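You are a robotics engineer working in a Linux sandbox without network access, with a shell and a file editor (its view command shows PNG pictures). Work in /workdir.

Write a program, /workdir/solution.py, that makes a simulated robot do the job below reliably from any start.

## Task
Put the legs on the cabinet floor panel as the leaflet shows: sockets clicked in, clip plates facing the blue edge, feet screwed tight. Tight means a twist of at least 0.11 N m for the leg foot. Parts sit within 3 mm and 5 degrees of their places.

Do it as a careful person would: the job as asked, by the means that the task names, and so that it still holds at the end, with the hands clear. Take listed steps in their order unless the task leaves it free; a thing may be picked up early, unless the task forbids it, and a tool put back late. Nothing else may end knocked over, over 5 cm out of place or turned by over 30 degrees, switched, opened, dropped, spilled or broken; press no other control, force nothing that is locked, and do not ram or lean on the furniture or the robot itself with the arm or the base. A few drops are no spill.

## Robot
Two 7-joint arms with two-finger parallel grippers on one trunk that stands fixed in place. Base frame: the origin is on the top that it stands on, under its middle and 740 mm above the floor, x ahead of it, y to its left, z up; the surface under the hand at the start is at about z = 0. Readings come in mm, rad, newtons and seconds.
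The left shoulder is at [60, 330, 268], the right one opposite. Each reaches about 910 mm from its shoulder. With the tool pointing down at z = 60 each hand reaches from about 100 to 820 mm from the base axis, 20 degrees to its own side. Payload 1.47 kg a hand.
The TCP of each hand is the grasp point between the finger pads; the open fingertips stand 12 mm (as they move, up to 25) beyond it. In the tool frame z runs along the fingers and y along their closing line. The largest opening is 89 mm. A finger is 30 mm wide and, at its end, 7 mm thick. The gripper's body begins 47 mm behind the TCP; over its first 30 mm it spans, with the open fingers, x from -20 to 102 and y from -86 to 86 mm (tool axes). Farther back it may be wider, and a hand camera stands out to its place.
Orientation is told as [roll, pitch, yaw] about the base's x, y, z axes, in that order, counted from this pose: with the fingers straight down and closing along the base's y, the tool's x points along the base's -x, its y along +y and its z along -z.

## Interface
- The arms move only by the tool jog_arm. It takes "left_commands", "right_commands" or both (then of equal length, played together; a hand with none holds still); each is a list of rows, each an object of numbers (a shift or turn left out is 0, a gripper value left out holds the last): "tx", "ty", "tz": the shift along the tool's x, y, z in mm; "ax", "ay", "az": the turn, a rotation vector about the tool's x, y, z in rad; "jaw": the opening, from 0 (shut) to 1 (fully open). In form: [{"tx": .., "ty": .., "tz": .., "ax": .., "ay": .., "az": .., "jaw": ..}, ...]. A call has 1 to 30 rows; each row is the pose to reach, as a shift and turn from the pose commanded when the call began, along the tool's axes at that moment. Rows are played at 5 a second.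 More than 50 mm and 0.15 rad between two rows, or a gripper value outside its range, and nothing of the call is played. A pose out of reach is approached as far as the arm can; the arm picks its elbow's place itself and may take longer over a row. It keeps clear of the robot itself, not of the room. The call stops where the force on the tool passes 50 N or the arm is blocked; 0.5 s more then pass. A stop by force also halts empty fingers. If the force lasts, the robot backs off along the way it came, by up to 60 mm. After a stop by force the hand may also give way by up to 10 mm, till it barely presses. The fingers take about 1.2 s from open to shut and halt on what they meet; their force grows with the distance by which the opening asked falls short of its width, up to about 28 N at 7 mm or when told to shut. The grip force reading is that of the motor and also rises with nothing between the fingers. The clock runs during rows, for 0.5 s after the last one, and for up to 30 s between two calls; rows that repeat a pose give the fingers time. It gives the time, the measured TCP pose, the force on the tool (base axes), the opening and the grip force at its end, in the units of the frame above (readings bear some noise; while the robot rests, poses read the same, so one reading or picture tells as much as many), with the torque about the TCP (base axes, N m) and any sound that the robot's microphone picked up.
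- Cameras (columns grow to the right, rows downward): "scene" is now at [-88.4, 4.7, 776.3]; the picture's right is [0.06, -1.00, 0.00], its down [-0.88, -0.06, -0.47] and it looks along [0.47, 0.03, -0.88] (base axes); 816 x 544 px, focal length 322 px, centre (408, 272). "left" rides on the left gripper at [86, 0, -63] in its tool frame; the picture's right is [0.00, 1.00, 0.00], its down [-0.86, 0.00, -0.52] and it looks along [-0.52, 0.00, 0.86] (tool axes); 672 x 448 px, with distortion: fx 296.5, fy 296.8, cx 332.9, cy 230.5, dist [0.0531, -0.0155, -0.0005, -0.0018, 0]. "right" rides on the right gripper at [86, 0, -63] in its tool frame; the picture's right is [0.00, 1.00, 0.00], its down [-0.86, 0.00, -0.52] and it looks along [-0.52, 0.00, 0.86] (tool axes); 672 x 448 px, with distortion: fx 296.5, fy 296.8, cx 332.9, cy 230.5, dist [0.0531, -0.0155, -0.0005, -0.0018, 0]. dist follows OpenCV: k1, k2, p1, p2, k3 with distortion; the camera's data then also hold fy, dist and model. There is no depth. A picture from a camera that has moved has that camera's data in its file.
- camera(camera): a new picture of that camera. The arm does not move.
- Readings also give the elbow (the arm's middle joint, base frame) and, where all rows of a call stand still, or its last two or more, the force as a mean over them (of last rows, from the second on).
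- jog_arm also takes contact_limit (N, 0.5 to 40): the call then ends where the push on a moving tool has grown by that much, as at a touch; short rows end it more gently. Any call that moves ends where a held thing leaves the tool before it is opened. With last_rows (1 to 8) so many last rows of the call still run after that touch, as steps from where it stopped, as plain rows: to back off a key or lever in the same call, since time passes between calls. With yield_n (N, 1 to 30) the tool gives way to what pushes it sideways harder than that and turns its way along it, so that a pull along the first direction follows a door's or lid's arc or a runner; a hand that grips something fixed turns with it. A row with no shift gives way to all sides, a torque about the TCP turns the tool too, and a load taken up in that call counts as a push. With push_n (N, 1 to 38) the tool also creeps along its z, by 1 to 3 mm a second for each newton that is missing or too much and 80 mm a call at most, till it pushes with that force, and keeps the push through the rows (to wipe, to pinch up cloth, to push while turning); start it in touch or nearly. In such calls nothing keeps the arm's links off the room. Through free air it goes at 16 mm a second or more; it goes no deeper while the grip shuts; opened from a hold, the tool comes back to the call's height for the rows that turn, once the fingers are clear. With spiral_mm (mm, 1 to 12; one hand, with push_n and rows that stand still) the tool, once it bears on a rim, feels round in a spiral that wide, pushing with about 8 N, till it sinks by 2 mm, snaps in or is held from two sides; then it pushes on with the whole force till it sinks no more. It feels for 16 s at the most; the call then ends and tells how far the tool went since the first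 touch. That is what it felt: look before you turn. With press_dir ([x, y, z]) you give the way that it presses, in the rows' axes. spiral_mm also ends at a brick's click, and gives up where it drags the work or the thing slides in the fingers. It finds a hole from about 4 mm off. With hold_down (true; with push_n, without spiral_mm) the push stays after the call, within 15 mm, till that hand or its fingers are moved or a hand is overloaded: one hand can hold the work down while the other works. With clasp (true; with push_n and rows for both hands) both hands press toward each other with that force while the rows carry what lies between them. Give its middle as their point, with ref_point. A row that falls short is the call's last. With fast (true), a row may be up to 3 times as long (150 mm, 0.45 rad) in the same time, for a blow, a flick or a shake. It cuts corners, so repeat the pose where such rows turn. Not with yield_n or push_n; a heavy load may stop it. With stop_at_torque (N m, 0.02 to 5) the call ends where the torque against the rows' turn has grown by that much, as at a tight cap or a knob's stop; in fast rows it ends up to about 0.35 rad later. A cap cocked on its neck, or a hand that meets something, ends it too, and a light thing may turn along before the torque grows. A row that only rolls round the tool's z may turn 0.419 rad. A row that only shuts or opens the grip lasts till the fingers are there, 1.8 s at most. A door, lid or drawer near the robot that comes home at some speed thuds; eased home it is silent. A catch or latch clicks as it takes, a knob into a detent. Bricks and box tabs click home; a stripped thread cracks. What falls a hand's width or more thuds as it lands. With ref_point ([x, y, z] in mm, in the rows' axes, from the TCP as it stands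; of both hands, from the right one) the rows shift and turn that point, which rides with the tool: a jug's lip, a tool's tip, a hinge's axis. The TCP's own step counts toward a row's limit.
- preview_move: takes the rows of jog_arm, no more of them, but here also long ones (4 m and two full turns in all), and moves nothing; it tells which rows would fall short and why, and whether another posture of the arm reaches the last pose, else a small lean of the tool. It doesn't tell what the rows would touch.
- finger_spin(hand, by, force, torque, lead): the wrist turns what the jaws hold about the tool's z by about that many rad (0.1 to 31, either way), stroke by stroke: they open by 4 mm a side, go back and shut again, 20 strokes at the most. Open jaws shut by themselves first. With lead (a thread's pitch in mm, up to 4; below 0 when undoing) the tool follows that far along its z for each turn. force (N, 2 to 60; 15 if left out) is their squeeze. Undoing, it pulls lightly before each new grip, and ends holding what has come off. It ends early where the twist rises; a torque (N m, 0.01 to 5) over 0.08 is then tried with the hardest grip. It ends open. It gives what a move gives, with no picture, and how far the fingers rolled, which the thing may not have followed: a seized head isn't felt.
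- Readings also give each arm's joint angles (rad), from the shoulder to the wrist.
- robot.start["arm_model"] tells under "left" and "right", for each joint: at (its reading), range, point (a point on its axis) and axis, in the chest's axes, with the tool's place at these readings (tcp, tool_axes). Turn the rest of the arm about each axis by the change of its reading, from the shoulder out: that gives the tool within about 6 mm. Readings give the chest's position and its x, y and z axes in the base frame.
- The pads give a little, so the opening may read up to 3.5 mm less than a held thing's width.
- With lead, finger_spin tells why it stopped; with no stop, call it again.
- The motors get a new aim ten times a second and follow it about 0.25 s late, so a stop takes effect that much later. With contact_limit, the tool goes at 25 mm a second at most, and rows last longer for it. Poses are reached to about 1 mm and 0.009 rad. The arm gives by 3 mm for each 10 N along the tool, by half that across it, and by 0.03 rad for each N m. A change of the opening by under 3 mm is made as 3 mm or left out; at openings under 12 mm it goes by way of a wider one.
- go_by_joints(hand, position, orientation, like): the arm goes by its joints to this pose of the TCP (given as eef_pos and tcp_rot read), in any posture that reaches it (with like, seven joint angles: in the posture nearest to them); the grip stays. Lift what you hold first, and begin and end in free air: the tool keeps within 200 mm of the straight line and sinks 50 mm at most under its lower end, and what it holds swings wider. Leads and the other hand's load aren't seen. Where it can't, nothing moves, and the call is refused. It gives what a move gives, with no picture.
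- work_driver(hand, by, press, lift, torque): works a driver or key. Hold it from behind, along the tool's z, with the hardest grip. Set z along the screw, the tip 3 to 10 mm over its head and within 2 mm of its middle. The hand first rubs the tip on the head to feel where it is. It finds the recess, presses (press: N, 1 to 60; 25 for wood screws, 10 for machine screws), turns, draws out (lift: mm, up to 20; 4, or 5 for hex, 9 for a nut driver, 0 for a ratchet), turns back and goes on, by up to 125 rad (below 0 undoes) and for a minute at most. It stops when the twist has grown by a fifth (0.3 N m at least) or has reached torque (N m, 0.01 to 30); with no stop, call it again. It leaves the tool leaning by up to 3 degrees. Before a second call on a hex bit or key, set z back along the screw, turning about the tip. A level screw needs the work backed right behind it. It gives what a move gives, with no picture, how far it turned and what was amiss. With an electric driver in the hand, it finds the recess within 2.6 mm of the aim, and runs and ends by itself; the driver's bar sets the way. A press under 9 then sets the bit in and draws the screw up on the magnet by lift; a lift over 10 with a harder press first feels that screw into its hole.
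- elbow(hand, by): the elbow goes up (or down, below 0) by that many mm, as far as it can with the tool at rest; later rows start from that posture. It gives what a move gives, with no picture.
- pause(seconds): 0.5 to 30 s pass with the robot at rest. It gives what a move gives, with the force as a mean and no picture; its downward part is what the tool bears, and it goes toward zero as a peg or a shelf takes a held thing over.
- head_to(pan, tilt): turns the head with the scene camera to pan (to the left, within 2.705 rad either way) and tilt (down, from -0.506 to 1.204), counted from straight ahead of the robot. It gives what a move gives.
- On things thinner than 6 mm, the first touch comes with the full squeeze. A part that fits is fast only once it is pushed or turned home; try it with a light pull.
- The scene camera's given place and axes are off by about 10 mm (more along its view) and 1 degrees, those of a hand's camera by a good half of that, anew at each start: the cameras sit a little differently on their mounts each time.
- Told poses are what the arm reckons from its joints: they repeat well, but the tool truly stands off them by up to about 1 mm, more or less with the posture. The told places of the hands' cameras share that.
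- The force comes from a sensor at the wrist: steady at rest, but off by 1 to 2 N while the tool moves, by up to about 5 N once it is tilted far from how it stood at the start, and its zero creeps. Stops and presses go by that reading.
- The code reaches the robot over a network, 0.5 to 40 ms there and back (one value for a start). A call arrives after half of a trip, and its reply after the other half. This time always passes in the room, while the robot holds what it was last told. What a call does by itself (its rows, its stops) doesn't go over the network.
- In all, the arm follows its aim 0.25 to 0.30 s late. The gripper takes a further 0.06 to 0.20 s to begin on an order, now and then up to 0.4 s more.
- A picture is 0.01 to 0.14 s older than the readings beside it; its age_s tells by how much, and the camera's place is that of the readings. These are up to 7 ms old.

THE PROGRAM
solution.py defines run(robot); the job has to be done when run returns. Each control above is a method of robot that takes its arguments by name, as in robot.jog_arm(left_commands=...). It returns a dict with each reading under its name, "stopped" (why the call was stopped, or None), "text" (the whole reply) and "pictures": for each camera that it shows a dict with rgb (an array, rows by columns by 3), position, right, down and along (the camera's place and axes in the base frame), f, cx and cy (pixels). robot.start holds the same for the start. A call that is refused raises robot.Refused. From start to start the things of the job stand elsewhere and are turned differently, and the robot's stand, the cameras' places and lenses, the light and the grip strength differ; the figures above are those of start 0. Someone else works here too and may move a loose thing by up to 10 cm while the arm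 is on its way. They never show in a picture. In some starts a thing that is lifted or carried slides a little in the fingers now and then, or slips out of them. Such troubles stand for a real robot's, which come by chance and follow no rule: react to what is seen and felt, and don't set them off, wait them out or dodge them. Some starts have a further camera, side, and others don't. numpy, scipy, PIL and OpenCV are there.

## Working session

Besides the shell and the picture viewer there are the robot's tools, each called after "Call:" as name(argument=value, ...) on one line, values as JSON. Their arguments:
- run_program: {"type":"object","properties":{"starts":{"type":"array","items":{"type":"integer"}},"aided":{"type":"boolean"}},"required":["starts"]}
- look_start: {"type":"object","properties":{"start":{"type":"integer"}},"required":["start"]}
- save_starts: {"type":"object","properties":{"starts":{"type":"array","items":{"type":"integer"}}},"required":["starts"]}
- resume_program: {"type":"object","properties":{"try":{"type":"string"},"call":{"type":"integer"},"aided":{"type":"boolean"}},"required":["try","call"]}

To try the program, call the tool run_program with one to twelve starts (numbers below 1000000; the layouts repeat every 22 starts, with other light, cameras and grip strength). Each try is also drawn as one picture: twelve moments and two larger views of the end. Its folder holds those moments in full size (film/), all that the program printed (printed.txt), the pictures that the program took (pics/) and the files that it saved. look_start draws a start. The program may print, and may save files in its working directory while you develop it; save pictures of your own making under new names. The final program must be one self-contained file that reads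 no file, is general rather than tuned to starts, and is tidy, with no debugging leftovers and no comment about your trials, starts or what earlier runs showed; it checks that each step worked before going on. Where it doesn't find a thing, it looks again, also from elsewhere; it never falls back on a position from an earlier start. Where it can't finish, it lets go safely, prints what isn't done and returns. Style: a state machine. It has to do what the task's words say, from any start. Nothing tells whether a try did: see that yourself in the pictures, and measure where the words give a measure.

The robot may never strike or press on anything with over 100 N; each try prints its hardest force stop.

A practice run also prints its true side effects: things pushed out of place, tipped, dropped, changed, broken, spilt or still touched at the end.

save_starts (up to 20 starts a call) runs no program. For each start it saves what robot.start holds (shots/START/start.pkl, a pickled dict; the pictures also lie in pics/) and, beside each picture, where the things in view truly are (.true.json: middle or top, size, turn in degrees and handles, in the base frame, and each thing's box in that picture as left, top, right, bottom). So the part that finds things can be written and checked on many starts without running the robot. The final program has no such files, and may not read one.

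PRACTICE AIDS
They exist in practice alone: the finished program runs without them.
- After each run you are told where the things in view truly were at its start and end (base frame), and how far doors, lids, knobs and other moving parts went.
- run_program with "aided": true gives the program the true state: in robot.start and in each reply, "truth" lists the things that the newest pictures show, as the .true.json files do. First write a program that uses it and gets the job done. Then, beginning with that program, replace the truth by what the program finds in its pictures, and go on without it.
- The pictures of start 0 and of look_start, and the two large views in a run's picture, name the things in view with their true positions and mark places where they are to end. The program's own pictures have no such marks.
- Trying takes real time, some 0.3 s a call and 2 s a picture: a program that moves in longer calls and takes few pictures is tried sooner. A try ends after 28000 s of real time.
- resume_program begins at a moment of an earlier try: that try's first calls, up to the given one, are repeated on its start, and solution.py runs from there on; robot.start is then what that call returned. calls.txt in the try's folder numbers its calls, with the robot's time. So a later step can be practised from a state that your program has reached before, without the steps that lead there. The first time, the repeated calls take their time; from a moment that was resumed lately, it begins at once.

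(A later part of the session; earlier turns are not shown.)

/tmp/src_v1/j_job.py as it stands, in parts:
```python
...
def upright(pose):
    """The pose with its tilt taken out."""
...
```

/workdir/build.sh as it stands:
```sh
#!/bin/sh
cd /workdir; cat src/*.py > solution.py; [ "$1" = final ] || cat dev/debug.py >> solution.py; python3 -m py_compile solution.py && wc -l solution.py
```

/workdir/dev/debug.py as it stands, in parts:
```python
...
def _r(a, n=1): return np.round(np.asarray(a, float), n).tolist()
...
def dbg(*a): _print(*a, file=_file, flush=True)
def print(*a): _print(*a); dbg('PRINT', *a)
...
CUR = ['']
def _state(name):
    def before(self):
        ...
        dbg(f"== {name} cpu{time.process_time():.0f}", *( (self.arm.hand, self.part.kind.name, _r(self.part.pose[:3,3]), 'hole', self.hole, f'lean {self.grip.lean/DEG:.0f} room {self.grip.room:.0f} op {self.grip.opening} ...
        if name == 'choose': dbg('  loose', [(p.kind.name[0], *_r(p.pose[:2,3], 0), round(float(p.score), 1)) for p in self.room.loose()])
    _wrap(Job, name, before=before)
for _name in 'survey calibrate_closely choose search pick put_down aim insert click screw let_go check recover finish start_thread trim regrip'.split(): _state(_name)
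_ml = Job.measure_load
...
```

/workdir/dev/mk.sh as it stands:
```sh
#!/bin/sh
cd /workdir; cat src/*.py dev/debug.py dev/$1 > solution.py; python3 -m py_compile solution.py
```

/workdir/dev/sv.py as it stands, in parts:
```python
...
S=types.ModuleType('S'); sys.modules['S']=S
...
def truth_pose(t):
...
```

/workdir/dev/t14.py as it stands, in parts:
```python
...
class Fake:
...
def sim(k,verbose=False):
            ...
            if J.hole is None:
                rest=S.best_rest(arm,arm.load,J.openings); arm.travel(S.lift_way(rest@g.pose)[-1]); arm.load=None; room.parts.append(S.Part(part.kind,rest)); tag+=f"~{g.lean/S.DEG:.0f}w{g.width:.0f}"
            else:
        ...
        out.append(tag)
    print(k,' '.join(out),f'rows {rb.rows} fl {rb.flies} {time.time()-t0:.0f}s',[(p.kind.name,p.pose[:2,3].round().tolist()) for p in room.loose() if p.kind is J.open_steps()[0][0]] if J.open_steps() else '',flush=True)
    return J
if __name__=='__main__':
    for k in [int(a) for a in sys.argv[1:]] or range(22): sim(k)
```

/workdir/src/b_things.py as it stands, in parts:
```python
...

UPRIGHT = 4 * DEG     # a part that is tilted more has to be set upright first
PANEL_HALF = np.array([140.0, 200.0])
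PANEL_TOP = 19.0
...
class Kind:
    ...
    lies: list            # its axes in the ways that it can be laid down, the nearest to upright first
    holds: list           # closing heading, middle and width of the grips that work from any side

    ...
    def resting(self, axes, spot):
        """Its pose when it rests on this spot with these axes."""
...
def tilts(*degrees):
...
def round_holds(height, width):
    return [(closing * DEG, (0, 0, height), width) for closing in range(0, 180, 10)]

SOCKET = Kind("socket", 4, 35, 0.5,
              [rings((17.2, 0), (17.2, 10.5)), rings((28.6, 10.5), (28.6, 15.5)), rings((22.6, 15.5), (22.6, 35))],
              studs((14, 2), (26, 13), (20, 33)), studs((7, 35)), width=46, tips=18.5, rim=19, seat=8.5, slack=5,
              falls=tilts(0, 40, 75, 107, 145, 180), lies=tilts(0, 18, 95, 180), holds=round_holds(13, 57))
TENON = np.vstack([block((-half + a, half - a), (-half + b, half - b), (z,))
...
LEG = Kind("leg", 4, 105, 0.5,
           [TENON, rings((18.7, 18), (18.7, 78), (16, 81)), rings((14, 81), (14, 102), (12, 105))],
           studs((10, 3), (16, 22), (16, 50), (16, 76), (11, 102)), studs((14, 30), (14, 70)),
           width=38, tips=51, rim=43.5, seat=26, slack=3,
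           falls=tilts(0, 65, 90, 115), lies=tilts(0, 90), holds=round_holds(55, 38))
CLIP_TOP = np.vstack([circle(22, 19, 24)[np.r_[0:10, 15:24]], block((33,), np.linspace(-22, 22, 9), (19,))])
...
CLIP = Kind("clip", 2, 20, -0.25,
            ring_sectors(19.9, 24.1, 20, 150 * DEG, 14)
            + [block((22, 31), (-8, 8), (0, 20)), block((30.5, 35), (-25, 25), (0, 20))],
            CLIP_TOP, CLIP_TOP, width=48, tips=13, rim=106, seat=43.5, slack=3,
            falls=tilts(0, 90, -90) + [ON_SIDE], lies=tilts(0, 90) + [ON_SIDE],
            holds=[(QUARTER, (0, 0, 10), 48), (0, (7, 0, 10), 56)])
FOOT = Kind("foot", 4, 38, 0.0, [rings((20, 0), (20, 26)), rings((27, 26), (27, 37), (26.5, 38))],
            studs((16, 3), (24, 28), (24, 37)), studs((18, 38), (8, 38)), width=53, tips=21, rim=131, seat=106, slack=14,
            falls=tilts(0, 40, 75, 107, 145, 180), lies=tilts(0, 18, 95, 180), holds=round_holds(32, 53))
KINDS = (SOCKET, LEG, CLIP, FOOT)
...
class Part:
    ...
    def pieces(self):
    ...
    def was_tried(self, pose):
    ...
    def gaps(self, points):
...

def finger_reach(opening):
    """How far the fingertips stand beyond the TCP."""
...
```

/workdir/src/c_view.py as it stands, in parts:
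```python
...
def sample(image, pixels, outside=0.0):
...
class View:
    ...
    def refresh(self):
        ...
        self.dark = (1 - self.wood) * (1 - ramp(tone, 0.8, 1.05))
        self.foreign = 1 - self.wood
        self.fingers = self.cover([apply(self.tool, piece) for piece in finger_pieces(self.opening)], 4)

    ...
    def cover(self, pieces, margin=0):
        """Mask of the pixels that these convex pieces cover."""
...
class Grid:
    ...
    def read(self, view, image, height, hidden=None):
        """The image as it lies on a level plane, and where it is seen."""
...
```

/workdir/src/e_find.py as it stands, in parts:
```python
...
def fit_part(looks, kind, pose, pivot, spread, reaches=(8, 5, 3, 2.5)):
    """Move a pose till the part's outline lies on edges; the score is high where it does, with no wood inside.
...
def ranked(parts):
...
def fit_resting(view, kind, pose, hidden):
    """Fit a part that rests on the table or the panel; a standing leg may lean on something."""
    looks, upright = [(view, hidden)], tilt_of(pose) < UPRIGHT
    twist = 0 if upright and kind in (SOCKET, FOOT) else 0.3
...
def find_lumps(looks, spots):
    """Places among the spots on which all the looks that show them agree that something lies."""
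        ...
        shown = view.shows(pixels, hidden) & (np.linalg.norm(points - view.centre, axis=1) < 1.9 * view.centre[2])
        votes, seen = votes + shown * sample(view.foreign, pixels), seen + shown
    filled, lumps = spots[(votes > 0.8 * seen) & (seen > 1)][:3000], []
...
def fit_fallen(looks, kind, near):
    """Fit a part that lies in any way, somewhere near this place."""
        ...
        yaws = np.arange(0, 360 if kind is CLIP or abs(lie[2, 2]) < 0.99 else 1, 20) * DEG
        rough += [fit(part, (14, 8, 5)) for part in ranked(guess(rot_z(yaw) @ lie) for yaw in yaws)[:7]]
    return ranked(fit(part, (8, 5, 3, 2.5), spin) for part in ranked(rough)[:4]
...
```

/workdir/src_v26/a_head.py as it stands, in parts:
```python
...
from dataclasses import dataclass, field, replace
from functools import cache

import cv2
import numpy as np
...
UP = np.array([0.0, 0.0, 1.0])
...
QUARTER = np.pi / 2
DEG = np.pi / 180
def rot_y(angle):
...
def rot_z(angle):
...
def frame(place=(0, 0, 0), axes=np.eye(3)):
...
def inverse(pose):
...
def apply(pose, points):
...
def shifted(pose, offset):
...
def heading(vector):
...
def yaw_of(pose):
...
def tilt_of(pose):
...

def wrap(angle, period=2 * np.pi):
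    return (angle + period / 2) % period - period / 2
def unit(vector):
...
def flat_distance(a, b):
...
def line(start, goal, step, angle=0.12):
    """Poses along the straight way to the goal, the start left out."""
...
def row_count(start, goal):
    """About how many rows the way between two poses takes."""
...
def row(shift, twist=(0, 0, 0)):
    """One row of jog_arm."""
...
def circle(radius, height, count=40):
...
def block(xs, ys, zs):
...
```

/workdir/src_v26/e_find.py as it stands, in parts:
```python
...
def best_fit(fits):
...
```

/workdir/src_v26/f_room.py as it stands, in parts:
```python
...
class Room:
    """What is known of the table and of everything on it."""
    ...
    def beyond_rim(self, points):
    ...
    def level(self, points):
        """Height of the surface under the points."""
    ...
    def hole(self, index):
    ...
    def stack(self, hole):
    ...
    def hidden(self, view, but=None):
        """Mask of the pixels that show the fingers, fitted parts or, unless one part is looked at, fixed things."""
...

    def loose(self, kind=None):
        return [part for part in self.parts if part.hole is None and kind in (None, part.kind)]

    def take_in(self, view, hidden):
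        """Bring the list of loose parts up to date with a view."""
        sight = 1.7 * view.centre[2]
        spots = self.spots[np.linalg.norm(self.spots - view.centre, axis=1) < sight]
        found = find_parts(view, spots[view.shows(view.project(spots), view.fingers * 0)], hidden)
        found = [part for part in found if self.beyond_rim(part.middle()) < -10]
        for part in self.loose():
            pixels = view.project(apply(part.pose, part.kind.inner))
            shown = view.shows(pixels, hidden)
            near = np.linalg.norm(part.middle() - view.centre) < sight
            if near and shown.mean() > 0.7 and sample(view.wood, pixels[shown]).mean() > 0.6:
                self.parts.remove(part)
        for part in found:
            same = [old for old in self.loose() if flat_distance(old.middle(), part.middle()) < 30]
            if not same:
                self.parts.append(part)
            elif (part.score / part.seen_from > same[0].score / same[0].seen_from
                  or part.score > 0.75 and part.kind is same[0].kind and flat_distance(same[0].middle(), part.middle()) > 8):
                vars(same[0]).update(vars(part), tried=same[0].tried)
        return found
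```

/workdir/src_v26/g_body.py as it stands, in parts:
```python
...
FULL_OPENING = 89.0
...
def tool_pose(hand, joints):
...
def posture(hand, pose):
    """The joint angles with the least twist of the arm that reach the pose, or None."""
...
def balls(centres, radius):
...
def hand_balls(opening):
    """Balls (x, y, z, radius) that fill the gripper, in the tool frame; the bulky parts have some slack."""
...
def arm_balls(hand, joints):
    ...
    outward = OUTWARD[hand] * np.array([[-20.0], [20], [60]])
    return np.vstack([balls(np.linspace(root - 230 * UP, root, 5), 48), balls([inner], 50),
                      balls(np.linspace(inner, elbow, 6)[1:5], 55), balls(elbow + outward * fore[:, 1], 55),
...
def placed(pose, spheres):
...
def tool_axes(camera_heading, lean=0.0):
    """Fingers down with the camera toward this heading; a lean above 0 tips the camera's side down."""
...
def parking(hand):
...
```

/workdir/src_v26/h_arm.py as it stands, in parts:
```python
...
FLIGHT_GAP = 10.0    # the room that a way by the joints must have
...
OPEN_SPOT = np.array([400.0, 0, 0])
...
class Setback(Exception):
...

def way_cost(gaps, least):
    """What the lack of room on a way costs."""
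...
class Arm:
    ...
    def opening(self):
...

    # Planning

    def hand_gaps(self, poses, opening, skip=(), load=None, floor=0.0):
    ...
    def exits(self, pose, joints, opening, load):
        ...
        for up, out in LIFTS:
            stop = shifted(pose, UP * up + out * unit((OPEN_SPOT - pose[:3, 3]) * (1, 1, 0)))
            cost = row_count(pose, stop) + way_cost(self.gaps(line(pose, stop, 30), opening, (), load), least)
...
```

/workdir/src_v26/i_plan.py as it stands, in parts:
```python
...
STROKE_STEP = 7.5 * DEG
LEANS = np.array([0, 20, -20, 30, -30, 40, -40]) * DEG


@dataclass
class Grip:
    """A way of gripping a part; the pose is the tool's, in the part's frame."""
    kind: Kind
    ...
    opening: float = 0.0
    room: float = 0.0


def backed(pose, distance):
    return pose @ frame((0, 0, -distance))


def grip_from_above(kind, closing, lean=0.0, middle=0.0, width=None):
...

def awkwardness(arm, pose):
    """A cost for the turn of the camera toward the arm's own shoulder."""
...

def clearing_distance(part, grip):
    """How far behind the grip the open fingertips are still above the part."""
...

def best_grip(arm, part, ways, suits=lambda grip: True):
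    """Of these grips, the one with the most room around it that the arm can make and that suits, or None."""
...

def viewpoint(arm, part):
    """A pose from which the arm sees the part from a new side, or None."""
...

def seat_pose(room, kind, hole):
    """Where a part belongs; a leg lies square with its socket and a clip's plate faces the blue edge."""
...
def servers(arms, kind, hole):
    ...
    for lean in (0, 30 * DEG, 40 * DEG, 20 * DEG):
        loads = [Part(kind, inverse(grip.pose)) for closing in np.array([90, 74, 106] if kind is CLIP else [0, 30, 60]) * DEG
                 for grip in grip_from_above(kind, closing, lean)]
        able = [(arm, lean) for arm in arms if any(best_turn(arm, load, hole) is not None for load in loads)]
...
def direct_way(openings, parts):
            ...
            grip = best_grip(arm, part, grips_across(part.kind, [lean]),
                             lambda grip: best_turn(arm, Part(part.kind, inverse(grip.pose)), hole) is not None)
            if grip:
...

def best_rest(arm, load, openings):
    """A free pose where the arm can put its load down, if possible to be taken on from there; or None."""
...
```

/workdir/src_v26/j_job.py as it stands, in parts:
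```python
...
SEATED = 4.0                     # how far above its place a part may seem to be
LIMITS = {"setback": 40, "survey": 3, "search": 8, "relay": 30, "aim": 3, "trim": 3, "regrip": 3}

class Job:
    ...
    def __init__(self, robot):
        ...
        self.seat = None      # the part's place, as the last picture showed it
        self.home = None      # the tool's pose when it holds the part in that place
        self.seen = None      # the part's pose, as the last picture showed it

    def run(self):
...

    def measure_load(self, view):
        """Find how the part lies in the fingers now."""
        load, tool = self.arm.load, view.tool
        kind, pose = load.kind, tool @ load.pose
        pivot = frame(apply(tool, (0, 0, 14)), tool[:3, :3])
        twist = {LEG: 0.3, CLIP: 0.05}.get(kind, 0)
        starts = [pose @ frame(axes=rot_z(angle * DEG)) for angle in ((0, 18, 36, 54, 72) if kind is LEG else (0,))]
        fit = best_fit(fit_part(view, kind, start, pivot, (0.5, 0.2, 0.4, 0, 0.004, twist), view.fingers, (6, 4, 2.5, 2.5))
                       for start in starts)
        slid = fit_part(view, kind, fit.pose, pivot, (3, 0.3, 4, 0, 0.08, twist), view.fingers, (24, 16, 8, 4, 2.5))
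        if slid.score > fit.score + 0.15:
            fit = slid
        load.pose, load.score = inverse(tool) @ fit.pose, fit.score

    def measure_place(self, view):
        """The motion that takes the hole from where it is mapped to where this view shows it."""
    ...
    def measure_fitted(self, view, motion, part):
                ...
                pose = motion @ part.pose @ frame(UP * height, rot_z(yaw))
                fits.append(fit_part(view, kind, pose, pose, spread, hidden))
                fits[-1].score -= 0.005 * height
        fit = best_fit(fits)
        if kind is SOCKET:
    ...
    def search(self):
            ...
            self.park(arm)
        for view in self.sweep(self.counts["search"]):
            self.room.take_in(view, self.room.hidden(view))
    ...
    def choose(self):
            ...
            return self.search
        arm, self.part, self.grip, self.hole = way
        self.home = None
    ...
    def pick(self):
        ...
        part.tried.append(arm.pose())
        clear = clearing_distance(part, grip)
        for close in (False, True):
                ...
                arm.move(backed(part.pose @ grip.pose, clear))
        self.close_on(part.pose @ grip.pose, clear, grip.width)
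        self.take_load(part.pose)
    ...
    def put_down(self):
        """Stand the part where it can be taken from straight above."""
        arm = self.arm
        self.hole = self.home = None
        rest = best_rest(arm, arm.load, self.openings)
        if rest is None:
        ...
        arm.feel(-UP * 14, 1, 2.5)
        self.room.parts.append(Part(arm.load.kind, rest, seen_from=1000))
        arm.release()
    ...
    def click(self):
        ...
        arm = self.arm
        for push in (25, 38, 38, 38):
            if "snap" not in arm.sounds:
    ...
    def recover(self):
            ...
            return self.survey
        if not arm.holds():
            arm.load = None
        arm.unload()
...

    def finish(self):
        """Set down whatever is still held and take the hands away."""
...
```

```bash
cd /workdir; python3 - <<'EOF'
def sub(path, old, new):
    s = open(path).read()
    assert s.count(old) == 1, (path, old, s.count(old))
    open(path, 'w').write(s.replace(old, new))
def between(path, start, end, new):
    s = open(path).read()
    a = s.index(start); b = s.index(end, a) if end else len(s)
    open(path, 'w').write(s[:a] + new + s[b:])

sub('src/c_view.py', "        self.foreign = 1 - self.wood\n", "")
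sub('src/e_find.py', "sample(view.foreign, pixels)", "(1 - sample(view.wood, pixels))")
sub('src/e_find.py', "for yaw in yaws)[:7]]", "for yaw in yaws)[:10]]")
sub('src/e_find.py', "looks, upright = [(view, hidden)], tilt_of(pose) < UPRIGHT", "looks, upright = [(view, hidden)], stands(pose)")
sub('src/b_things.py', "UPRIGHT = 4 * DEG     # a part that is tilted more has to be set upright first\n", "")
sub('src/a_head.py', "def wrap(", "def stands(pose):\n    return tilt_of(pose) < 4 * DEG\n\n\ndef wrap(")
sub('src/a_head.py', "from functools import cache\n", "from functools import cache\nfrom itertools import islice\n")
sub('src/b_things.py', "closing heading, middle and width", "closing line, middle and width")
sub('src/b_things.py', "[(closing * DEG, (0, 0, height), width) for closing in range(0, 180, 10)]", "[(closing, (0, 0, height), width) for closing in circle(1, 0, 36)[:18]]")
sub('src/b_things.py', "holds=[(QUARTER, (0, 0, 10), 48), (0, (7, 0, 10), 56)])",
    "holds=[((0, 1, 0), (0, 0, 10), 48), ((1, 0, 0), (7, 0, 10), 56),\n                   (UP, (4, 20, 10), 20), (UP, (26, 0, 10), 20)])")
sub('src/b_things.py', "lies=tilts(0, 18, 95, 180), holds=round_holds(13, 57)", "lies=tilts(0, 18, 107, 180), holds=round_holds(13, 57)")
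sub('src/b_things.py', "lies=tilts(0, 18, 95, 180), holds=round_holds(32, 53)", "lies=tilts(0, 18, 75, 100, 180), holds=round_holds(32, 53)")

# room
between('src/f_room.py', "    def loose(self", "    def take_in(", '''    def loose(self, kind=None):
        return [part for part in self.parts if part.hole is None and kind in (None, part.kind)]

    def explained(self, view, but=None):
        """Like hidden, but with the loose parts that are surely known."""
        known = [piece for part in self.loose() if not part.doubtful for piece in part.pieces()]
        return self.hidden(view, but) | view.cover(known, 4)

    def overlapping(self, part):
        """The loose parts that are listed where this one is."""
        return [old for old in self.loose() if old.gaps(np.r_[part.middle()[:2], old.middle()[2]][None])[0] < 10
                or part.gaps(np.r_[old.middle()[:2], part.middle()[2]][None])[0] < 10]

''')
between('src/f_room.py', "        for part in found:\n            same", None, '''        for part in found:
            old = next(iter(self.overlapping(part)), None)
            if old is None:
                self.parts.append(part)
            elif stands(old.pose) and not old.doubtful:
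                moved = part.score > 0.75 and part.kind is old.kind and flat_distance(old.middle(), part.middle()) > 8
                if moved or part.score / part.seen_from > old.score / old.seen_from:
                    vars(old).update(vars(part), tried=old.tried)

    def take_in_strays(self, views):
        """List, as doubtful, whatever these views show that has not been listed."""
        known = list(self.parts)
        for view in views:
            self.take_in(view, self.hidden(view))
        for part in self.parts:
            part.doubtful |= part not in known
        looks = [(view, self.explained(view)) for view in views]
        for lump in find_lumps(looks, self.spots[self.beyond_rim(self.spots) < -22]):
            stray = Part(SOCKET, frame(lump), doubtful=True)
            if not any(part.doubtful for part in self.overlapping(stray)):
                self.parts.append(stray)


''')

sub('src/g_body.py', "balls([inner], 50)", "balls([inner], 66)")

# arm
sub('src/h_arm.py', '''    # Planning
''', '''    def withdraw(self):
        """Rise from wherever the hand is, aslant toward the open if the robot itself is in the way."""
        goal = shifted(self.pose(), UP * np.clip(240 - self.pose()[2, 3], 0, 90))
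        self.follow(line(self.pose(), goal, 15))
        if row_count(self.pose(), goal) > 0.35:
            self.follow(line(self.pose(), toward_open(goal, 90), 15), contact_limit=8)

    # Planning
''')
sub('src/h_arm.py', "stop = shifted(pose, UP * up + out * unit((OPEN_SPOT - pose[:3, 3]) * (1, 1, 0)))", "stop = toward_open(shifted(pose, UP * up), out)")
sub('src/h_arm.py', "def way_cost(", '''def toward_open(pose, distance):
    return shifted(pose, distance * unit((OPEN_SPOT - pose[:3, 3]) * (1, 1, 0)))


def way_cost(''')

# planner
sub('src/i_plan.py', '''    room: float = 0.0

''', '''    room: float = 0.0

    def load(self):
        """The part as it lies in the fingers."""
        return Part(self.kind, inverse(self.pose))

''')
sub('src/i_plan.py', "def awkwardness(", '''def grips_around(part):
    """Grips on a part that lies in any way: the fingers close level and lean as far as they can."""
    grips = []
    for closing, middle, width in part.kind.holds:
        closing = part.pose[:3, :3] @ closing
        down = unit(closing * closing[2] - UP)
        for side in (closing, -closing) if abs(closing[2]) < 0.2 else ():
            for lean in np.arange(-60, 51, 10) * DEG:
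                centre = frame(apply(part.pose, middle), np.stack([np.cross(side, down), side, down], 1) @ rot_y(-lean))
                for tips in ((0, 0, 12), (7, 0, 6), (-7, 0, 6)):
                    pose = inverse(part.pose) @ backed(centre @ frame(tips), finger_reach(width))
                    grips.append(Grip(part.kind, pose, width, lean, 5 * lean ** 2 + abs(tips[0]) / 2))
    return grips


def awkwardness(''')
between('src/i_plan.py', "def clearing_distance(", "def best_grip(", '''def clearing_distance(grip):
    """How far behind the grip the part still lies ahead of the open fingertips."""
    return finger_reach(grip.opening) + 10 - apply(inverse(grip.pose), grip.kind.corners)[:, 2].min()


def grip_is_free(arm, part, grip):
    pose = part.pose @ grip.pose
    return (arm.gaps([pose] + line(pose, backed(pose, HOVER), 20), grip.opening, [part]).min() > 1.5
            and arm.gaps(lift_way(pose)[1:], grip.width, [part], grip.load()).min() > 1.5)


def grip_is_reached(arm, part, grip):
    """Whether the arm has a way to the grip, and away from it with its load."""
    pose = part.pose @ grip.pose
    return (arm.route(parking(arm.hand), backed(pose, HOVER), grip.opening)
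            and arm.route(lift_way(pose)[-1], parking(arm.hand), grip.width, grip.load()))


''')
between('src/i_plan.py', "def viewpoint(", "def seat_pose(", '''def viewpoint(arm, part, offset=0.0):
    """A pose from which the arm sees the part from a new side, or None."""
    poses = []
    for distance in (140, 210):
        for lean in np.array([15, 0, 30, -20, -35]) * DEG:
            around = [backed(frame(part.middle(), tool_axes(side + offset, lean)), distance)
                      for side in np.arange(8) * 45 * DEG]
            poses += sorted(around, key=lambda pose: awkwardness(arm, pose))
    return next((pose for pose in poses if not part.was_tried(pose) and arm.gaps([pose], arm.opening())[0] > FLIGHT_GAP
                 and arm.route(arm.pose(), pose, arm.opening())), None)


''')
sub('src/i_plan.py', "loads = [Part(kind, inverse(grip.pose)) for closing in np.array([90, 74, 106] if kind is CLIP else [0, 30, 60]) * DEG\n                 for grip in grip_from_above(kind, closing, lean)]",
    "closings = np.array([90, 74, 106] if kind is CLIP else [0, 30, 60]) * DEG\n        loads = [grip.load() for closing in closings for grip in grip_from_above(kind, closing, lean)]")
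sub('src/i_plan.py', "best_turn(arm, Part(part.kind, inverse(grip.pose)), hole)", "best_turn(arm, grip.load(), hole)")
between('src/i_plan.py', "def best_rest(", None, '''def laid_axes(load, width, lie):
    """The load's axes when it is laid down in this way, or None if the hand would be in the way."""
    options = lie @ SPINS[:1 if load.kind is CLIP else None]
    ups = options[:, 2] @ load.pose[:3, :3].T
    axes = options[np.argmin(ups[:, 2] + np.abs(ups[:, 1]))]
    home = load.kind.resting(axes, np.zeros(3)) @ inverse(load.pose)
    spheres = placed(home, hand_balls(width + 16))
    return axes if home[2, 2] < -0.4 and (spheres[:, 2] - spheres[:, 3]).min() > 2.5 else None


def free_rests(arm, load, width, lie):
    """Poses, on the panel or beside it, in which the arm can lay its load down in this way."""
    room, kind, axes = arm.room, load.kind, laid_axes(load, width, lie)
    space = 50 if stands(lie) else 70
    for spot in apply(room.panel, RESTS) if axes is not None else ():
        if room.beyond_rim(spot) > -60 or room.gaps(spot[None] + UP * 80)[0] < space or any(
                part.gaps(spot[None] + UP * 10)[0] < space for part in room.parts):
            continue
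        rests = [kind.resting(rot_z(angle) @ axes, spot) for angle in np.arange(0, 360, 15) * DEG]
        ways = ([rest @ inverse(load.pose)] + lift_way(rest @ inverse(load.pose))
                for rest in sorted(rests, key=lambda rest: awkwardness(arm, rest @ inverse(load.pose))))
        free = (way[0] @ load.pose for way in ways if arm.gaps(way, width + 16).min() > 2
                and arm.route(parking(arm.hand), way[-1], width, load))
        yield from islice(free, 1 if kind is not CLIP and abs(lie[2, 2]) > 0.9 else None)


def righting_way(arms, part, lies):
    """A way of taking a fallen part so that it can be laid down in the first of these lies possible; or None."""
    grips = grips_around(part)
    for lie in lies:
        laid = [(grip, laid_axes(grip.load(), grip.width, lie)) for grip in grips]
        ways = [replace(grip, drawback=grip.drawback + 10 * (axes @ grip.pose[:3, 2])[2])
                for grip, axes in laid if axes is not None]
        for arm in sorted(arms, key=lambda arm: arm.distance(part.pose)):
            grip = best_grip(arm, part, ways, lambda grip: list(islice(free_rests(arm, grip.load(), grip.width, lie), 1)))
            if grip:
                return arm, part, grip, None
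    return None


def best_rest(arm, arms, openings):
    """The most upright pose in which the arm can put its load down, if possible to be taken on from there; or None."""
    kind = arm.load.kind
    for index, lie in enumerate(kind.lies):
        first = None
        for rest in islice(free_rests(arm, arm.load, arm.width, lie), 60):
            first = rest if first is None else first
            if (direct_way(openings, [Part(kind, levelled(kind, rest))]) if lie[2, 2] > 0.9
                    else righting_way(arms, Part(kind, rest), kind.lies[:min(index, 3)])):
                return rest
        if first is not None:
            return first
    return None


''')
sub('src/i_plan.py', "LEANS = np.array([0, 20, -20, 30, -30, 40, -40]) * DEG\n", '''LEANS = np.array([0, 20, -20, 30, -30, 40, -40]) * DEG
SPINS = np.stack([rot_z(angle) for angle in np.arange(0, 360, 5) * DEG])
# Spots for putting a part down, in the panel's frame and from its middle outward.
RESTS = sorted(np.vstack([block((0, -40, 35, -85), (0, -45, 45, -80, 80), (PANEL_TOP,)),
                          block((0, -80, 80), (-300, 300, -380, 380), (0,))]), key=np.linalg.norm)
''')
sub('src/b_things.py', '''def finger_reach(''', '''def levelled(kind, pose):
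    """The pose of a nearly upright part once it stands upright."""
    middle = apply(pose, UP * kind.height / 2)
    return frame((*middle[:2], apply(pose, kind.corners)[:, 2].min()), rot_z(yaw_of(pose)))


def finger_reach(''')

# job
j = 'src/j_job.py'
sub(j, 'LIMITS = {"setback": 40, "survey": 3, "search": 8, "relay": 30, "aim": 3, "trim": 3, "regrip": 3}',
       'LIMITS = {"setback": 40, "survey": 3, "search": 12, "inspect": 40, "relay": 30, "aim": 3, "trim": 3, "regrip": 3}')
between(j, "    def measure_load(", "    def measure_place(", '''    def measure_load(self, view):
        """Find how the part lies in the fingers now: as before, slid along its axis, or moved in any way."""
        load, looks = self.arm.load, [(view, view.fingers)]
        kind, pose = load.kind, view.tool @ load.pose
        pivot = view.tool @ frame((0, 0, 14), rot_y(np.arctan2(load.pose[0, 2], load.pose[2, 2])))
        twist = {LEG: 0.3, CLIP: 0.05}.get(kind, 0)
        still = ranked(fit_part(looks, kind, pose @ frame(axes=rot_z(spin * DEG)), pivot, (0.5, 1, 0.4, 0, 0.004, twist),
                                (6, 4, 2.5, 2.5)) for spin in (range(0, 90, 18) if kind is LEG else (0,)))[0]
        pose = pose @ frame(axes=rot_z(yaw_of(inverse(pose) @ still.pose)))
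        slid = fit_part(looks, kind, pose, pivot, (0.5, 1, 5, 0, 0.008, twist), (16, 8, 4, 2.5, 2.5))
        moved = fit_part(looks, kind, pose, pivot, (3, 1, 4, 0, 0.08, twist), (24, 16, 8, 4, 2.5))
        fit = ranked([still, replace(slid, score=slid.score - 0.06), replace(moved, score=moved.score - 0.2)])[0]
        load.pose, load.score = inverse(view.tool) @ fit.pose, fit.score

''')
sub(j, "fits.append(fit_part(view, kind, pose, pose, spread, hidden))", "fits.append(fit_part([(view, hidden)], kind, pose, pose, spread))")
sub(j, "fit = best_fit(fits)", "fit = ranked(fits)[0]")
between(j, "        for view in self.sweep(self.counts[\"search\"]):", "        arm, self.part, self.grip, self.hole = way", '''        self.room.take_in_strays(self.sweep(self.counts["search"]))
        return self.choose

    def inspect(self):
        """Look at a doubtful thing from three sides, to find out what it is and how it lies."""
        if not self.allows("inspect"):
            return self.finish
        room, views = self.room, []
        thing = next(part for part in room.parts if part.doubtful)
        target = Part(thing.kind, thing.pose)
        for arm in sorted(self.arms, key=lambda arm: arm.distance(thing.pose)):
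            while len(views) < 3 and (pose := viewpoint(arm, target, self.counts["inspect"])) is not None:
                self.take_over(arm)
                arm.grip(FULL_OPENING)
                arm.travel(pose)
                target.tried.append(pose)
                views.append(arm.look())
        looks = [(view, room.explained(view, thing)) for view in views]
        room.parts.remove(thing)
        fits = ranked(fit_fallen(looks, kind, thing.middle()) for kind in dict(self.open_steps()) if looks)
        if fits and fits[0].score > 0.45:
            part = replace(fits[0], tried=thing.tried)
            part.pose = levelled(part.kind, part.pose) if stands(part.pose) else part.pose
            room.parts = [old for old in room.parts if old not in room.overlapping(part)] + [part]
        return self.choose

    def choose(self):
        """Settle on the next part, the hand that takes it and the place where it goes."""
        steps = self.open_steps()
        if not steps:
            return self.finish
        if any(part.doubtful for part in self.room.parts):
            return self.inspect
        kind = steps[0][0]
        parts = sorted(self.room.loose(kind), key=lambda part: (part.pose[2, 3] < 10, -part.score))
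        standing = [part for part in parts if stands(part.pose)]
        able = {hole: servers(self.arms, kind, hole) for other, hole in steps if other is kind}
        self.openings = sorted(((hole, arm, lean) for hole in able for arm, lean in able[hole]),
                               key=lambda option: (len(able[option[0]]), option[1] is not self.arm,
                                                   option[1].distance(self.room.hole(option[0]))))
        rightings = (righting_way(self.arms, part, kind.lies) for part in parts if part not in standing)
        way = (next(filter(None, rightings), None) or direct_way(self.openings, standing)
               or relay_way(self.arms, standing[::-1]))
        if not way or way[3] is None and not self.allows("relay"):
            return self.search
''')
between(j, "        clear = clearing_distance(part, grip)", "        self.close_on(part.pose @ grip.pose, clear", '''        clear = clearing_distance(grip)
        for close in (False, True):
            expected = part.pose
            view = arm.look() if close else self.look_around()
            listed = part in self.room.parts and part.kind is grip.kind
            fit = fit_resting(view, part.kind, part.pose, self.hidden(view, part))
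            part.doubtful = listed and fit.score < 0.35
            if listed and not part.doubtful:
                # The turn of a standing leg is that of its tenon, which does not matter for the grip.
                part.pose = frame(fit.pose[:3, 3], expected[:3, :3]) if part.kind is LEG and stands(expected) else fit.pose
            if not listed or part.doubtful or not grip_is_free(arm, part, grip):
                arm.move(backed(expected @ grip.pose, HOVER))
                if close:
                    self.look_around()
                return self.choose
            if not close:
                arm.move(backed(part.pose @ grip.pose, clear))
''')
sub(j, '"""Stand the part where it can be taken from straight above."""', '"""Put the part down, as nearly upright as the grip allows, where it is easier to take."""')
sub(j, "rest = best_rest(arm, arm.load, self.openings)", "rest = best_rest(arm, self.arms, self.openings)")
sub(j, "Part(arm.load.kind, rest, seen_from=1000))", "Part(arm.load.kind, rest, seen_from=1000, doubtful=not stands(rest)))")
sub(j, "for push in (25, 38, 38, 38):", "for push in (25, 32, 38, 38, 38):")
sub(j, '''            self.home = None
            raise Setback(f"the {part.kind.name} is not in its place")
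''', '''            self.home = None
            return self.search
''')
between(j, "        if not arm.holds():\n            arm.load = None", "    def finish(", '''        lost = arm.load is not None and not arm.holds()
        if lost:
            arm.load = None
        arm.unload()
        if not arm.load and arm.opening() > 5:
            arm.release()
        arm.withdraw()
        if self.views:
            return self.calibrate_closely
        if arm.load:
            return self.put_down if self.hole is None else self.aim
        arm.grip(FULL_OPENING)
        if self.home is not None:
            if self.part not in self.room.parts:
                self.note_fitted()
            return self.check
        if self.part in self.room.loose():
            self.part.doubtful = True
        return self.search if lost else self.choose

''')
sub('dev/debug.py', "'survey calibrate_closely choose search pick", "'survey calibrate_closely choose search inspect pick")
sub('dev/debug.py', "round(float(p.score), 1)) for p in self.room.loose()]", "round(float(p.score), 1), *(['?'] * p.doubtful), *([f't{tilt_of(p.pose)/DEG:.0f}'] * (not stands(p.pose)))) for p in self.room.loose()]")
EOF
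./build.sh; sed -n '/^def tilts/,/^KINDS/p' src/b_things.py | head -12; grep -n "best_fit\|fit_outline\|fit_standing" src/*.py
```

```text
2094 solution.py
def tilts(*degrees):
    return [rot_y(angle * DEG) for angle in degrees]


def round_holds(height, width):
    return [(closing, (0, 0, height), width) for closing in circle(1, 0, 36)[:18]]


SOCKET = Kind("socket", 4, 35, 0.5,
              [rings((17.2, 0), (17.2, 10.5)), rings((28.6, 10.5), (28.6, 15.5)), rings((22.6, 15.5), (22.6, 35))],
              studs((14, 2), (26, 13), (20, 33)), studs((7, 35)), width=46, tips=18.5, rim=19, seat=8.5, slack=5,
              falls=tilts(0, 40, 75, 107, 145, 180), lies=tilts(0, 18, 107, 180), holds=round_holds(13, 57))
```

```bash
cd /workdir/dev; sed -i 's/S.best_rest(arm,arm.load,J.openings)/S.best_rest(arm,J.arms,J.openings)/' t14.py; cat > t54.py <<'EOF'
"""Planner test: a fallen part of each kind at a random place."""
from t14 import *
FALLS={S.SOCKET:S.tilts(107,180,107),S.LEG:S.tilts(90),S.CLIP:S.tilts(90)+[S.ON_SIDE]*2,S.FOOT:S.tilts(75,180)}
def trial(k,kind,seed):
    rng=np.random.default_rng(seed); P,lf,tb,T=W[k]; room=S.Room(P,lf,tb); room.parts=[S.Part(K[t['kind']],truth_pose(t)) for t in T if t['kind']!='leaflet']
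    nfit=rng.integers(kind.count); order=rng.permutation(kind.count)
    for kk in S.KINDS[:S.KINDS.index(kind)+1]:
        for h in (range(kk.count) if kk is not kind else order[:nfit]):
            L=room.loose(kk); room.parts.remove(L[rng.integers(len(L))]); room.parts.append(S.Part(kk,S.seat_pose(room,kk,h),hole=int(h),done=True))
    room.parts.remove(room.loose(kind)[0])
    lie=FALLS[kind][rng.integers(len(FALLS[kind]))]
    while True:
        spot=S.apply(P,(rng.normal(-10,100),rng.normal(0,230),0)); spot[2]=room.level(spot)
        pose=kind.resting(S.rot_z(rng.uniform(0,6.28))@lie,spot); C=S.apply(pose,kind.corners)
        if room.gaps(C+S.UP*.5).min()>0 and room.beyond_rim(C).max()<0 and (room.level(C)==spot[2]).all(): break
    part=S.Part(kind,pose); room.parts.append(part)
    rb=Fake(); J=S.Job(rb); J.room=room
    for a in J.arms: a.room=room
    out=[]; t0=time.time(); desc=f"{k} {kind.name} s{seed} at {S.apply(S.inverse(P),part.middle())[:2].round()} t{S.tilt_of(pose)/S.DEG:.0f}"
    for it in range(6):
        st=J.choose()
        if st.__name__!='pick': out.append('NO WAY'); break
        if S.stands(J.part.pose):
            out.append('ok' if all(S.stands(p.pose) for p in room.parts) else 'NO GRIP'); break
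        arm,part,g=J.arm,J.part,J.grip
        try:
            arm.grip(g.opening); pose=part.pose@g.pose; arm.travel(S.backed(pose,S.HOVER)); arm.move(pose); arm.grip(g.width); room.parts.remove(part); arm.load=g.load(); arm.width=g.width; arm.go(S.lift_way(pose))
            rest=S.best_rest(arm,J.arms,J.openings); home=rest@g.pose; arm.travel(S.lift_way(home)[-1]); arm.load=None; t=S.tilt_of(rest)/S.DEG
            out.append(f"{arm.hand[0]} w{g.width:.0f} {g.lean/S.DEG:.0f}->{np.arcsin(-home[2,0])/S.DEG:.0f} room{g.room-(g.opening-g.width)/2:.0f} =>t{t:.0f} |")
            if t<25: rest=S.levelled(kind,rest)
            if kind is S.FOOT and 90<t<110: rest=kind.resting(S.rot_z(S.heading(rest[:3,2]))@S.rot_y(75*S.DEG),np.r_[rest[:2,3],room.level(rest[:3,3])])
            room.parts.append(S.Part(kind,rest))
        except S.Setback as e: out.append(str(e)); break
    print(desc,' '.join(out),f'{time.time()-t0:.0f}s',flush=True); return J
if __name__=='__main__':
    a,b=map(int,sys.argv[1:3])
    for s in range(a,b): trial(s%22,S.KINDS[s%4],s)
EOF
(timeout 500 python3 t54.py 0 16 > a.txt 2>&1 &) ; timeout 500 python3 t54.py 16 32 > b.txt 2>&1; sleep 20; cat a.txt b.txt
```

```text
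0 socket s0 at [-64.  83.] t107 l w57 30->-59 room6 =>t18 | ok 3s
1 leg s1 at [48. 84.] t90 l w38 30->-60 room8 =>t0 | ok 3s
2 clip s2 at [  18. -127.] t90 r w56 -60->30 room6 =>t0 | ok 3s
3 foot s3 at [-45. -65.] t75 l w53 0->-57 room7 =>t18 | ok 3s
4 socket s4 at [-174.   -1.] t107 r w57 0->0 room7 =>t107 | l w57 30->-59 room10 =>t18 | ok 6s
5 leg s5 at [   1. -127.] t90 r w38 0->0 room9 =>t90 | l w38 -50->40 room6 =>t0 | ok 5s
6 clip s6 at [ 55. 344.] t90 l w56 30->-60 room10 =>t0 | ok 4s
7 foot s7 at [26. 24.] t75 l w53 30->-45 room10 =>t0 | ok 3s
8 socket s8 at [-241.  -43.] t180 l w57 10->-63 room10 =>t107 | l w57 -60->29 room10 =>t18 | ok 7s
9 leg s9 at [ 15. -91.] t90 r w38 0->0 room8 =>t90 | l w38 -40->50 room10 =>t0 | ok 5s
10 clip s10 at [-107. -261.] t90 r w20 0->-0 room10 =>t90 | l w56 30->-60 room10 =>t0 | ok 6s
11 foot s11 at [-24. -87.] t180 l w53 0->0 room3 =>t180 | l w53 0->0 room3 =>t180 | l w53 0->0 room3 =>t180 | l w53 0->0 room3 =>t180 | l w53 0->0 room3 =>t180 | l w53 0->0 room3 =>t180 | 83s
12 socket s12 at [ 152. -277.] t107 r w57 0->-0 room10 =>t107 | r w57 30->-59 room8 =>t18 | ok 5s
13 leg s13 at [-59. -85.] t90 r w38 30->-60 room6 =>t0 | ok 3s
14 clip s14 at [115.   8.] t90 r w56 30->-60 room10 =>t0 | ok 8s
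15 foot s15 at [-154.  234.] t75 l w53 10->-65 room8 =>t0 | ok 6s
16 socket s16 at [107. 125.] t180 l w57 10->-63 room9 =>t107 | l w57 -60->29 room10 =>t18 | ok 7s
17 leg s17 at [-32. -12.] t90 l w38 -40->50 room7 =>t0 | ok 2s
18 clip s18 at [ 82. -83.] t90 r w56 30->-60 room10 =>t0 | ok 6s
19 foot s19 at [43. 79.] t75 l w53 10->-65 room10 =>t0 | ok 6s
20 socket s20 at [  31. -113.] t180 r w57 20->-53 room10 =>t107 | r w57 -60->29 room10 =>t18 | ok 7s
21 leg s21 at [  54. -390.] t90 r w38 -40->50 room10 =>t0 | ok 3s
0 clip s22 at [-170.  217.] t90 l w20 -20->-20 room10 =>t90 | l w20 30->-60 room8 =>t90 | r w48 30->-60 room10 =>t0 | ok 14s
1 foot s23 at [73. 69.] t180 l w53 0->0 room3 =>t180 | r w53 0->0 room3 =>t180 | r w53 0->0 room3 =>t180 | r w53 0->0 room3 =>t180 | r w53 0->0 room3 =>t180 | r w53 0->0 room3 =>t180 | 84s
2 socket s24 at [-33. 137.] t180 l w57 20->-53 room10 =>t107 | l w57 30->-59 room9 =>t18 | ok 7s
3 leg s25 at [213. 447.] t90 l w38 30->-60 room10 =>t0 | ok 4s
4 clip s26 at [-53. -17.] t90 r w56 30->-60 room10 =>t0 | ok 4s
5 foot s27 at [-194.  -33.] t180 l w53 0->-0 room3 =>t180 | l w53 0->0 room3 =>t180 | l w53 0->0 room3 =>t180 | l w53 0->0 room3 =>t180 | l w53 0->0 room3 =>t180 | l w53 0->0 room3 =>t180 | 67s
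6 socket s28 at [ 90. -77.] t107 r w57 30->-59 room10 =>t18 | ok 2s
7 leg s29 at [-33.  68.] t90 r w38 30->-60 room9 =>t0 | ok 3s
8 clip s30 at [  2. 235.] t90 l w48 0->-0 room10 =>t90 | l w48 30->-60 room10 =>t0 | ok 7s
9 foot s31 at [ 17. 267.] t75 l w53 20->-55 room10 =>t0 | ok 3s
```

```bash
cd /workdir; cat > dev/ed.py <<'EOF'
def sub(path, old, new):
    path = '/workdir/' + path; s = open(path).read()
    assert s.count(old) == 1, (path, old, s.count(old))
    open(path, 'w').write(s.replace(old, new))
def between(path, start, end, new):
    path = '/workdir/' + path; s = open(path).read()
    a = s.index(start); b = s.index(end, a) if end else len(s)
    open(path, 'w').write(s[:a] + new + s[b:])
EOF
cd dev; python3 - <<'EOF'
from ed import *
b='src/b_things.py'
between(b,'def round_holds(','SOCKET = Kind','''def round_holds(*profile):
    """Holds from all round on a round part, given as (width, height) pairs."""
    return [(closing, (0, 0, height), width) for width, height in profile for closing in circle(1, 0, 36)[:18]]


''')
sub(b,'round_holds(13, 57)','round_holds((57, 13), (46, 28))')
sub(b,'round_holds(55, 38)','round_holds((38, 55), (28, 97))')
sub(b,'round_holds(32, 53)','round_holds((53, 32), (40, 10))')
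sub('src/i_plan.py','''                    grips.append(Grip(part.kind, pose, width, lean, 5 * lean ** 2 + abs(tips[0]) / 2))
''','''                    x, y, z = apply(inverse(pose), part.kind.corners).T
                    if np.abs(y[(np.abs(x) < 17) & (z < finger_reach(width) + 2)]).max(initial=0) < width / 2 + 1.5:
                        off_centre = abs(tips[0]) / 2 + abs(middle[2] - part.kind.height / 2) / 10
                        grips.append(Grip(part.kind, pose, width, lean, 5 * lean ** 2 + off_centre))
''')
EOF
cat > t55.py <<'EOF'
from t54 import *
for s in map(int,sys.argv[1:]): trial(s%22,S.KINDS[s%4],s)
EOF
(timeout 500 python3 t55.py 11 23 27 $(seq 32 50) > a.txt 2>&1 &) ; timeout 500 python3 t54.py 51 75 > b.txt 2>&1; sleep 25; cat a.txt b.txt
```

```text
11 foot s11 at [-24. -87.] t180 l w40 20->-60 room10 =>t100 | l w53 20->-55 room10 =>t0 | ok 13s
1 foot s23 at [73. 69.] t180 l w40 30->-50 room10 =>t100 | r w53 -30->45 room9 =>t0 | ok 8s
5 foot s27 at [-194.  -33.] t180 l w40 20->-60 room10 =>t100 | l w53 -10->47 room10 =>t18 | ok 10s
10 socket s32 at [ -75. -421.] t107 NO WAY 0s
11 leg s33 at [-20. 143.] t90 l w38 40->-50 room7 =>t0 | ok 2s
12 clip s34 at [-31.  13.] t90 l w48 40->-50 room10 =>t0 | ok 3s
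13 foot s35 at [ -80. -251.] t75 r w40 0->-0 room10 =>t75 | r w53 30->-45 room10 =>t0 | ok 6s
14 socket s36 at [-34. 257.] t107 l w57 0->0 room10 =>t107 | r w57 30->-59 room9 =>t18 | ok 11s
15 leg s37 at [ 86. 121.] t90 l w28 -20->-20 room8 =>t90 | l w38 30->-60 room10 =>t0 | ok 6s
16 clip s38 at [120. 292.] t90 l w20 -10->-10 room9 =>t90 | l w48 40->-50 room10 =>t0 | ok 8s
17 foot s39 at [ -32. -295.] t180 r w40 40->-40 room10 =>t100 | l w53 -30->45 room10 =>t0 | ok 7s
18 socket s40 at [-114. -236.] t107 r w57 10->10 room10 =>t107 | l w57 -60->29 room8 =>t18 | ok 7s
19 leg s41 at [-90. -34.] t90 r w38 40->-50 room10 =>t0 | ok 3s
20 clip s42 at [68. 15.] t90 r w48 30->-60 room7 =>t0 | ok 3s
21 foot s43 at [ 84. -28.] t180 l w40 20->-60 room10 =>t100 | l w53 -10->47 room10 =>t18 | ok 9s
0 socket s44 at [ 72. 133.] t107 l w57 30->-59 room10 =>t18 | ok 4s
1 leg s45 at [-10. -89.] t90 r w38 40->-50 room10 =>t0 | ok 3s
2 clip s46 at [ -1. 121.] t90 l w20 10->10 room10 =>t90 | r w20 30->-60 room10 =>t90 | r w48 30->-60 room10 =>t0 | ok 24s
3 foot s47 at [-97.   1.] t75 l w53 -20->37 room9 =>t18 | ok 3s
4 socket s48 at [  76. -147.] t107 r w57 40->-49 room6 =>t18 | ok 4s
5 leg s49 at [ 2. 25.] t90 l w38 40->-50 room10 =>t0 | ok 3s
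6 clip s50 at [-29. 123.] t90 l w20 0->0 room10 =>t90 | l w48 40->-50 room10 =>t0 | ok 6s
7 foot s51 at [-40.  69.] t75 l w53 0->-57 room6 =>t18 | ok 4s
8 socket s52 at [ 22. 153.] t107 r w57 30->-59 room10 =>t18 | ok 4s
9 leg s53 at [ 41. 303.] t90 r w38 -40->50 room10 =>t0 | ok 4s
10 clip s54 at [ 97. -76.] t90 r w56 30->-60 room10 =>t0 | ok 4s
11 foot s55 at [ 71. 437.] t75 l w53 10->-65 room10 =>t0 | ok 10s
12 socket s56 at [ 198. -308.] t107 r w57 0->-0 room10 =>t107 | l w57 30->-59 room10 =>t18 | ok 6s
13 leg s57 at [ 23. 309.] t90 l w38 20->20 room3 =>t90 | r w38 -40->50 room10 =>t0 | ok 6s
14 clip s58 at [-53. -73.] t90 r w56 30->-60 room10 =>t0 | ok 7s
15 foot s59 at [ 45. 254.] t180 l w40 40->-40 room10 =>t100 | r w53 30->-45 room10 =>t0 | ok 8s
16 socket s60 at [-135. -293.] t107 r w57 0->0 room10 =>t107 | l w46 -60->47 room4 =>t0 | ok 7s
17 leg s61 at [  96. -260.] t90 r w38 30->-60 room7 =>t0 | ok 5s
18 clip s62 at [-39. -57.] t90 l w48 -10->-10 room10 =>t90 | l w48 40->-50 room10 =>t0 | ok 8s
19 foot s63 at [ 10. 279.] t75 l w53 30->-45 room10 =>t0 | ok 4s
20 socket s64 at [-40. -86.] t180 r w57 20->-53 room10 =>t107 | r w57 -60->29 room10 =>t18 | ok 6s
21 leg s65 at [ 114. -361.] t90 r w38 -40->50 room7 =>t0 | ok 3s
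0 clip s66 at [-143. -357.] t90 r w56 30->-60 room10 =>t0 | ok 5s
1 foot s67 at [-31. 283.] t75 l w53 10->-65 room10 =>t0 | ok 5s
2 socket s68 at [ -9. 304.] t107 l w46 30->-59 room5 =>t18 | ok 3s
3 leg s69 at [-65. -19.] t90 l w38 -40->50 room10 =>t0 | ok 2s
4 clip s70 at [ 142. -257.] t90 r w56 40->-50 room2 =>t0 | ok 4s
5 foot s71 at [-67. -71.] t75 l w53 0->-57 room4 =>t18 | ok 5s
6 socket s72 at [101.  74.] t107 l w57 -10->-10 room10 =>t107 | r w57 30->-59 room10 =>t18 | ok 5s
7 leg s73 at [  24. -448.] t90 r w38 40->-50 room9 =>t0 | ok 3s
8 clip s74 at [-42.  10.] t90 l w20 0->-0 room10 =>t90 | l w48 40->-50 room10 =>t0 | ok 5s
```

```bash
cd /workdir; cat > dev/x41.py <<'EOF'

_rng = [None]; _plan = {}; _carries = Counter()
_fly = Arm.fly
def fly(self, pose):
    if self.load and CUR[0] == 'aim':
        if _rng[0] is None:
            _rng[0] = np.random.default_rng(int(abs(self.robot.start['left_eef_pos'][0] * 10) + self.room.panel[0, 3] * 1000))
            for kind in KINDS: _plan[kind] = _rng[0].integers(kind.count)
        kind = self.load.kind
        if _plan[kind] == len([p for p in self.room.parts if p.kind is kind and p.done]):
            _plan[kind] = -1
            a, b = self.read('joint angles'), posture(self.hand, pose)
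            mid = tool_pose(self.hand, a + (b - a) * min(1, _rng[0].uniform(0.3, 1.2)))
            _fly(self, mid if posture(self.hand, mid) is not None else pose)
            dbg('PRINT injected drop', kind.name, _r(self.pose()[:3, 3]))
            d = _rng[0].uniform(-8, 8, 3) * (1, 1, 0)
            self.play([dict(row(d * k), jaw=(self.width + 14) / 89) for k in (1, 2, 3)])
            self.play([row((0, 0, 0))] * 3)
            self.grip(0)
    _fly(self, pose)
Arm.fly = fly
EOF
dev/mk.sh x41.py
```

```text
(no output)
```

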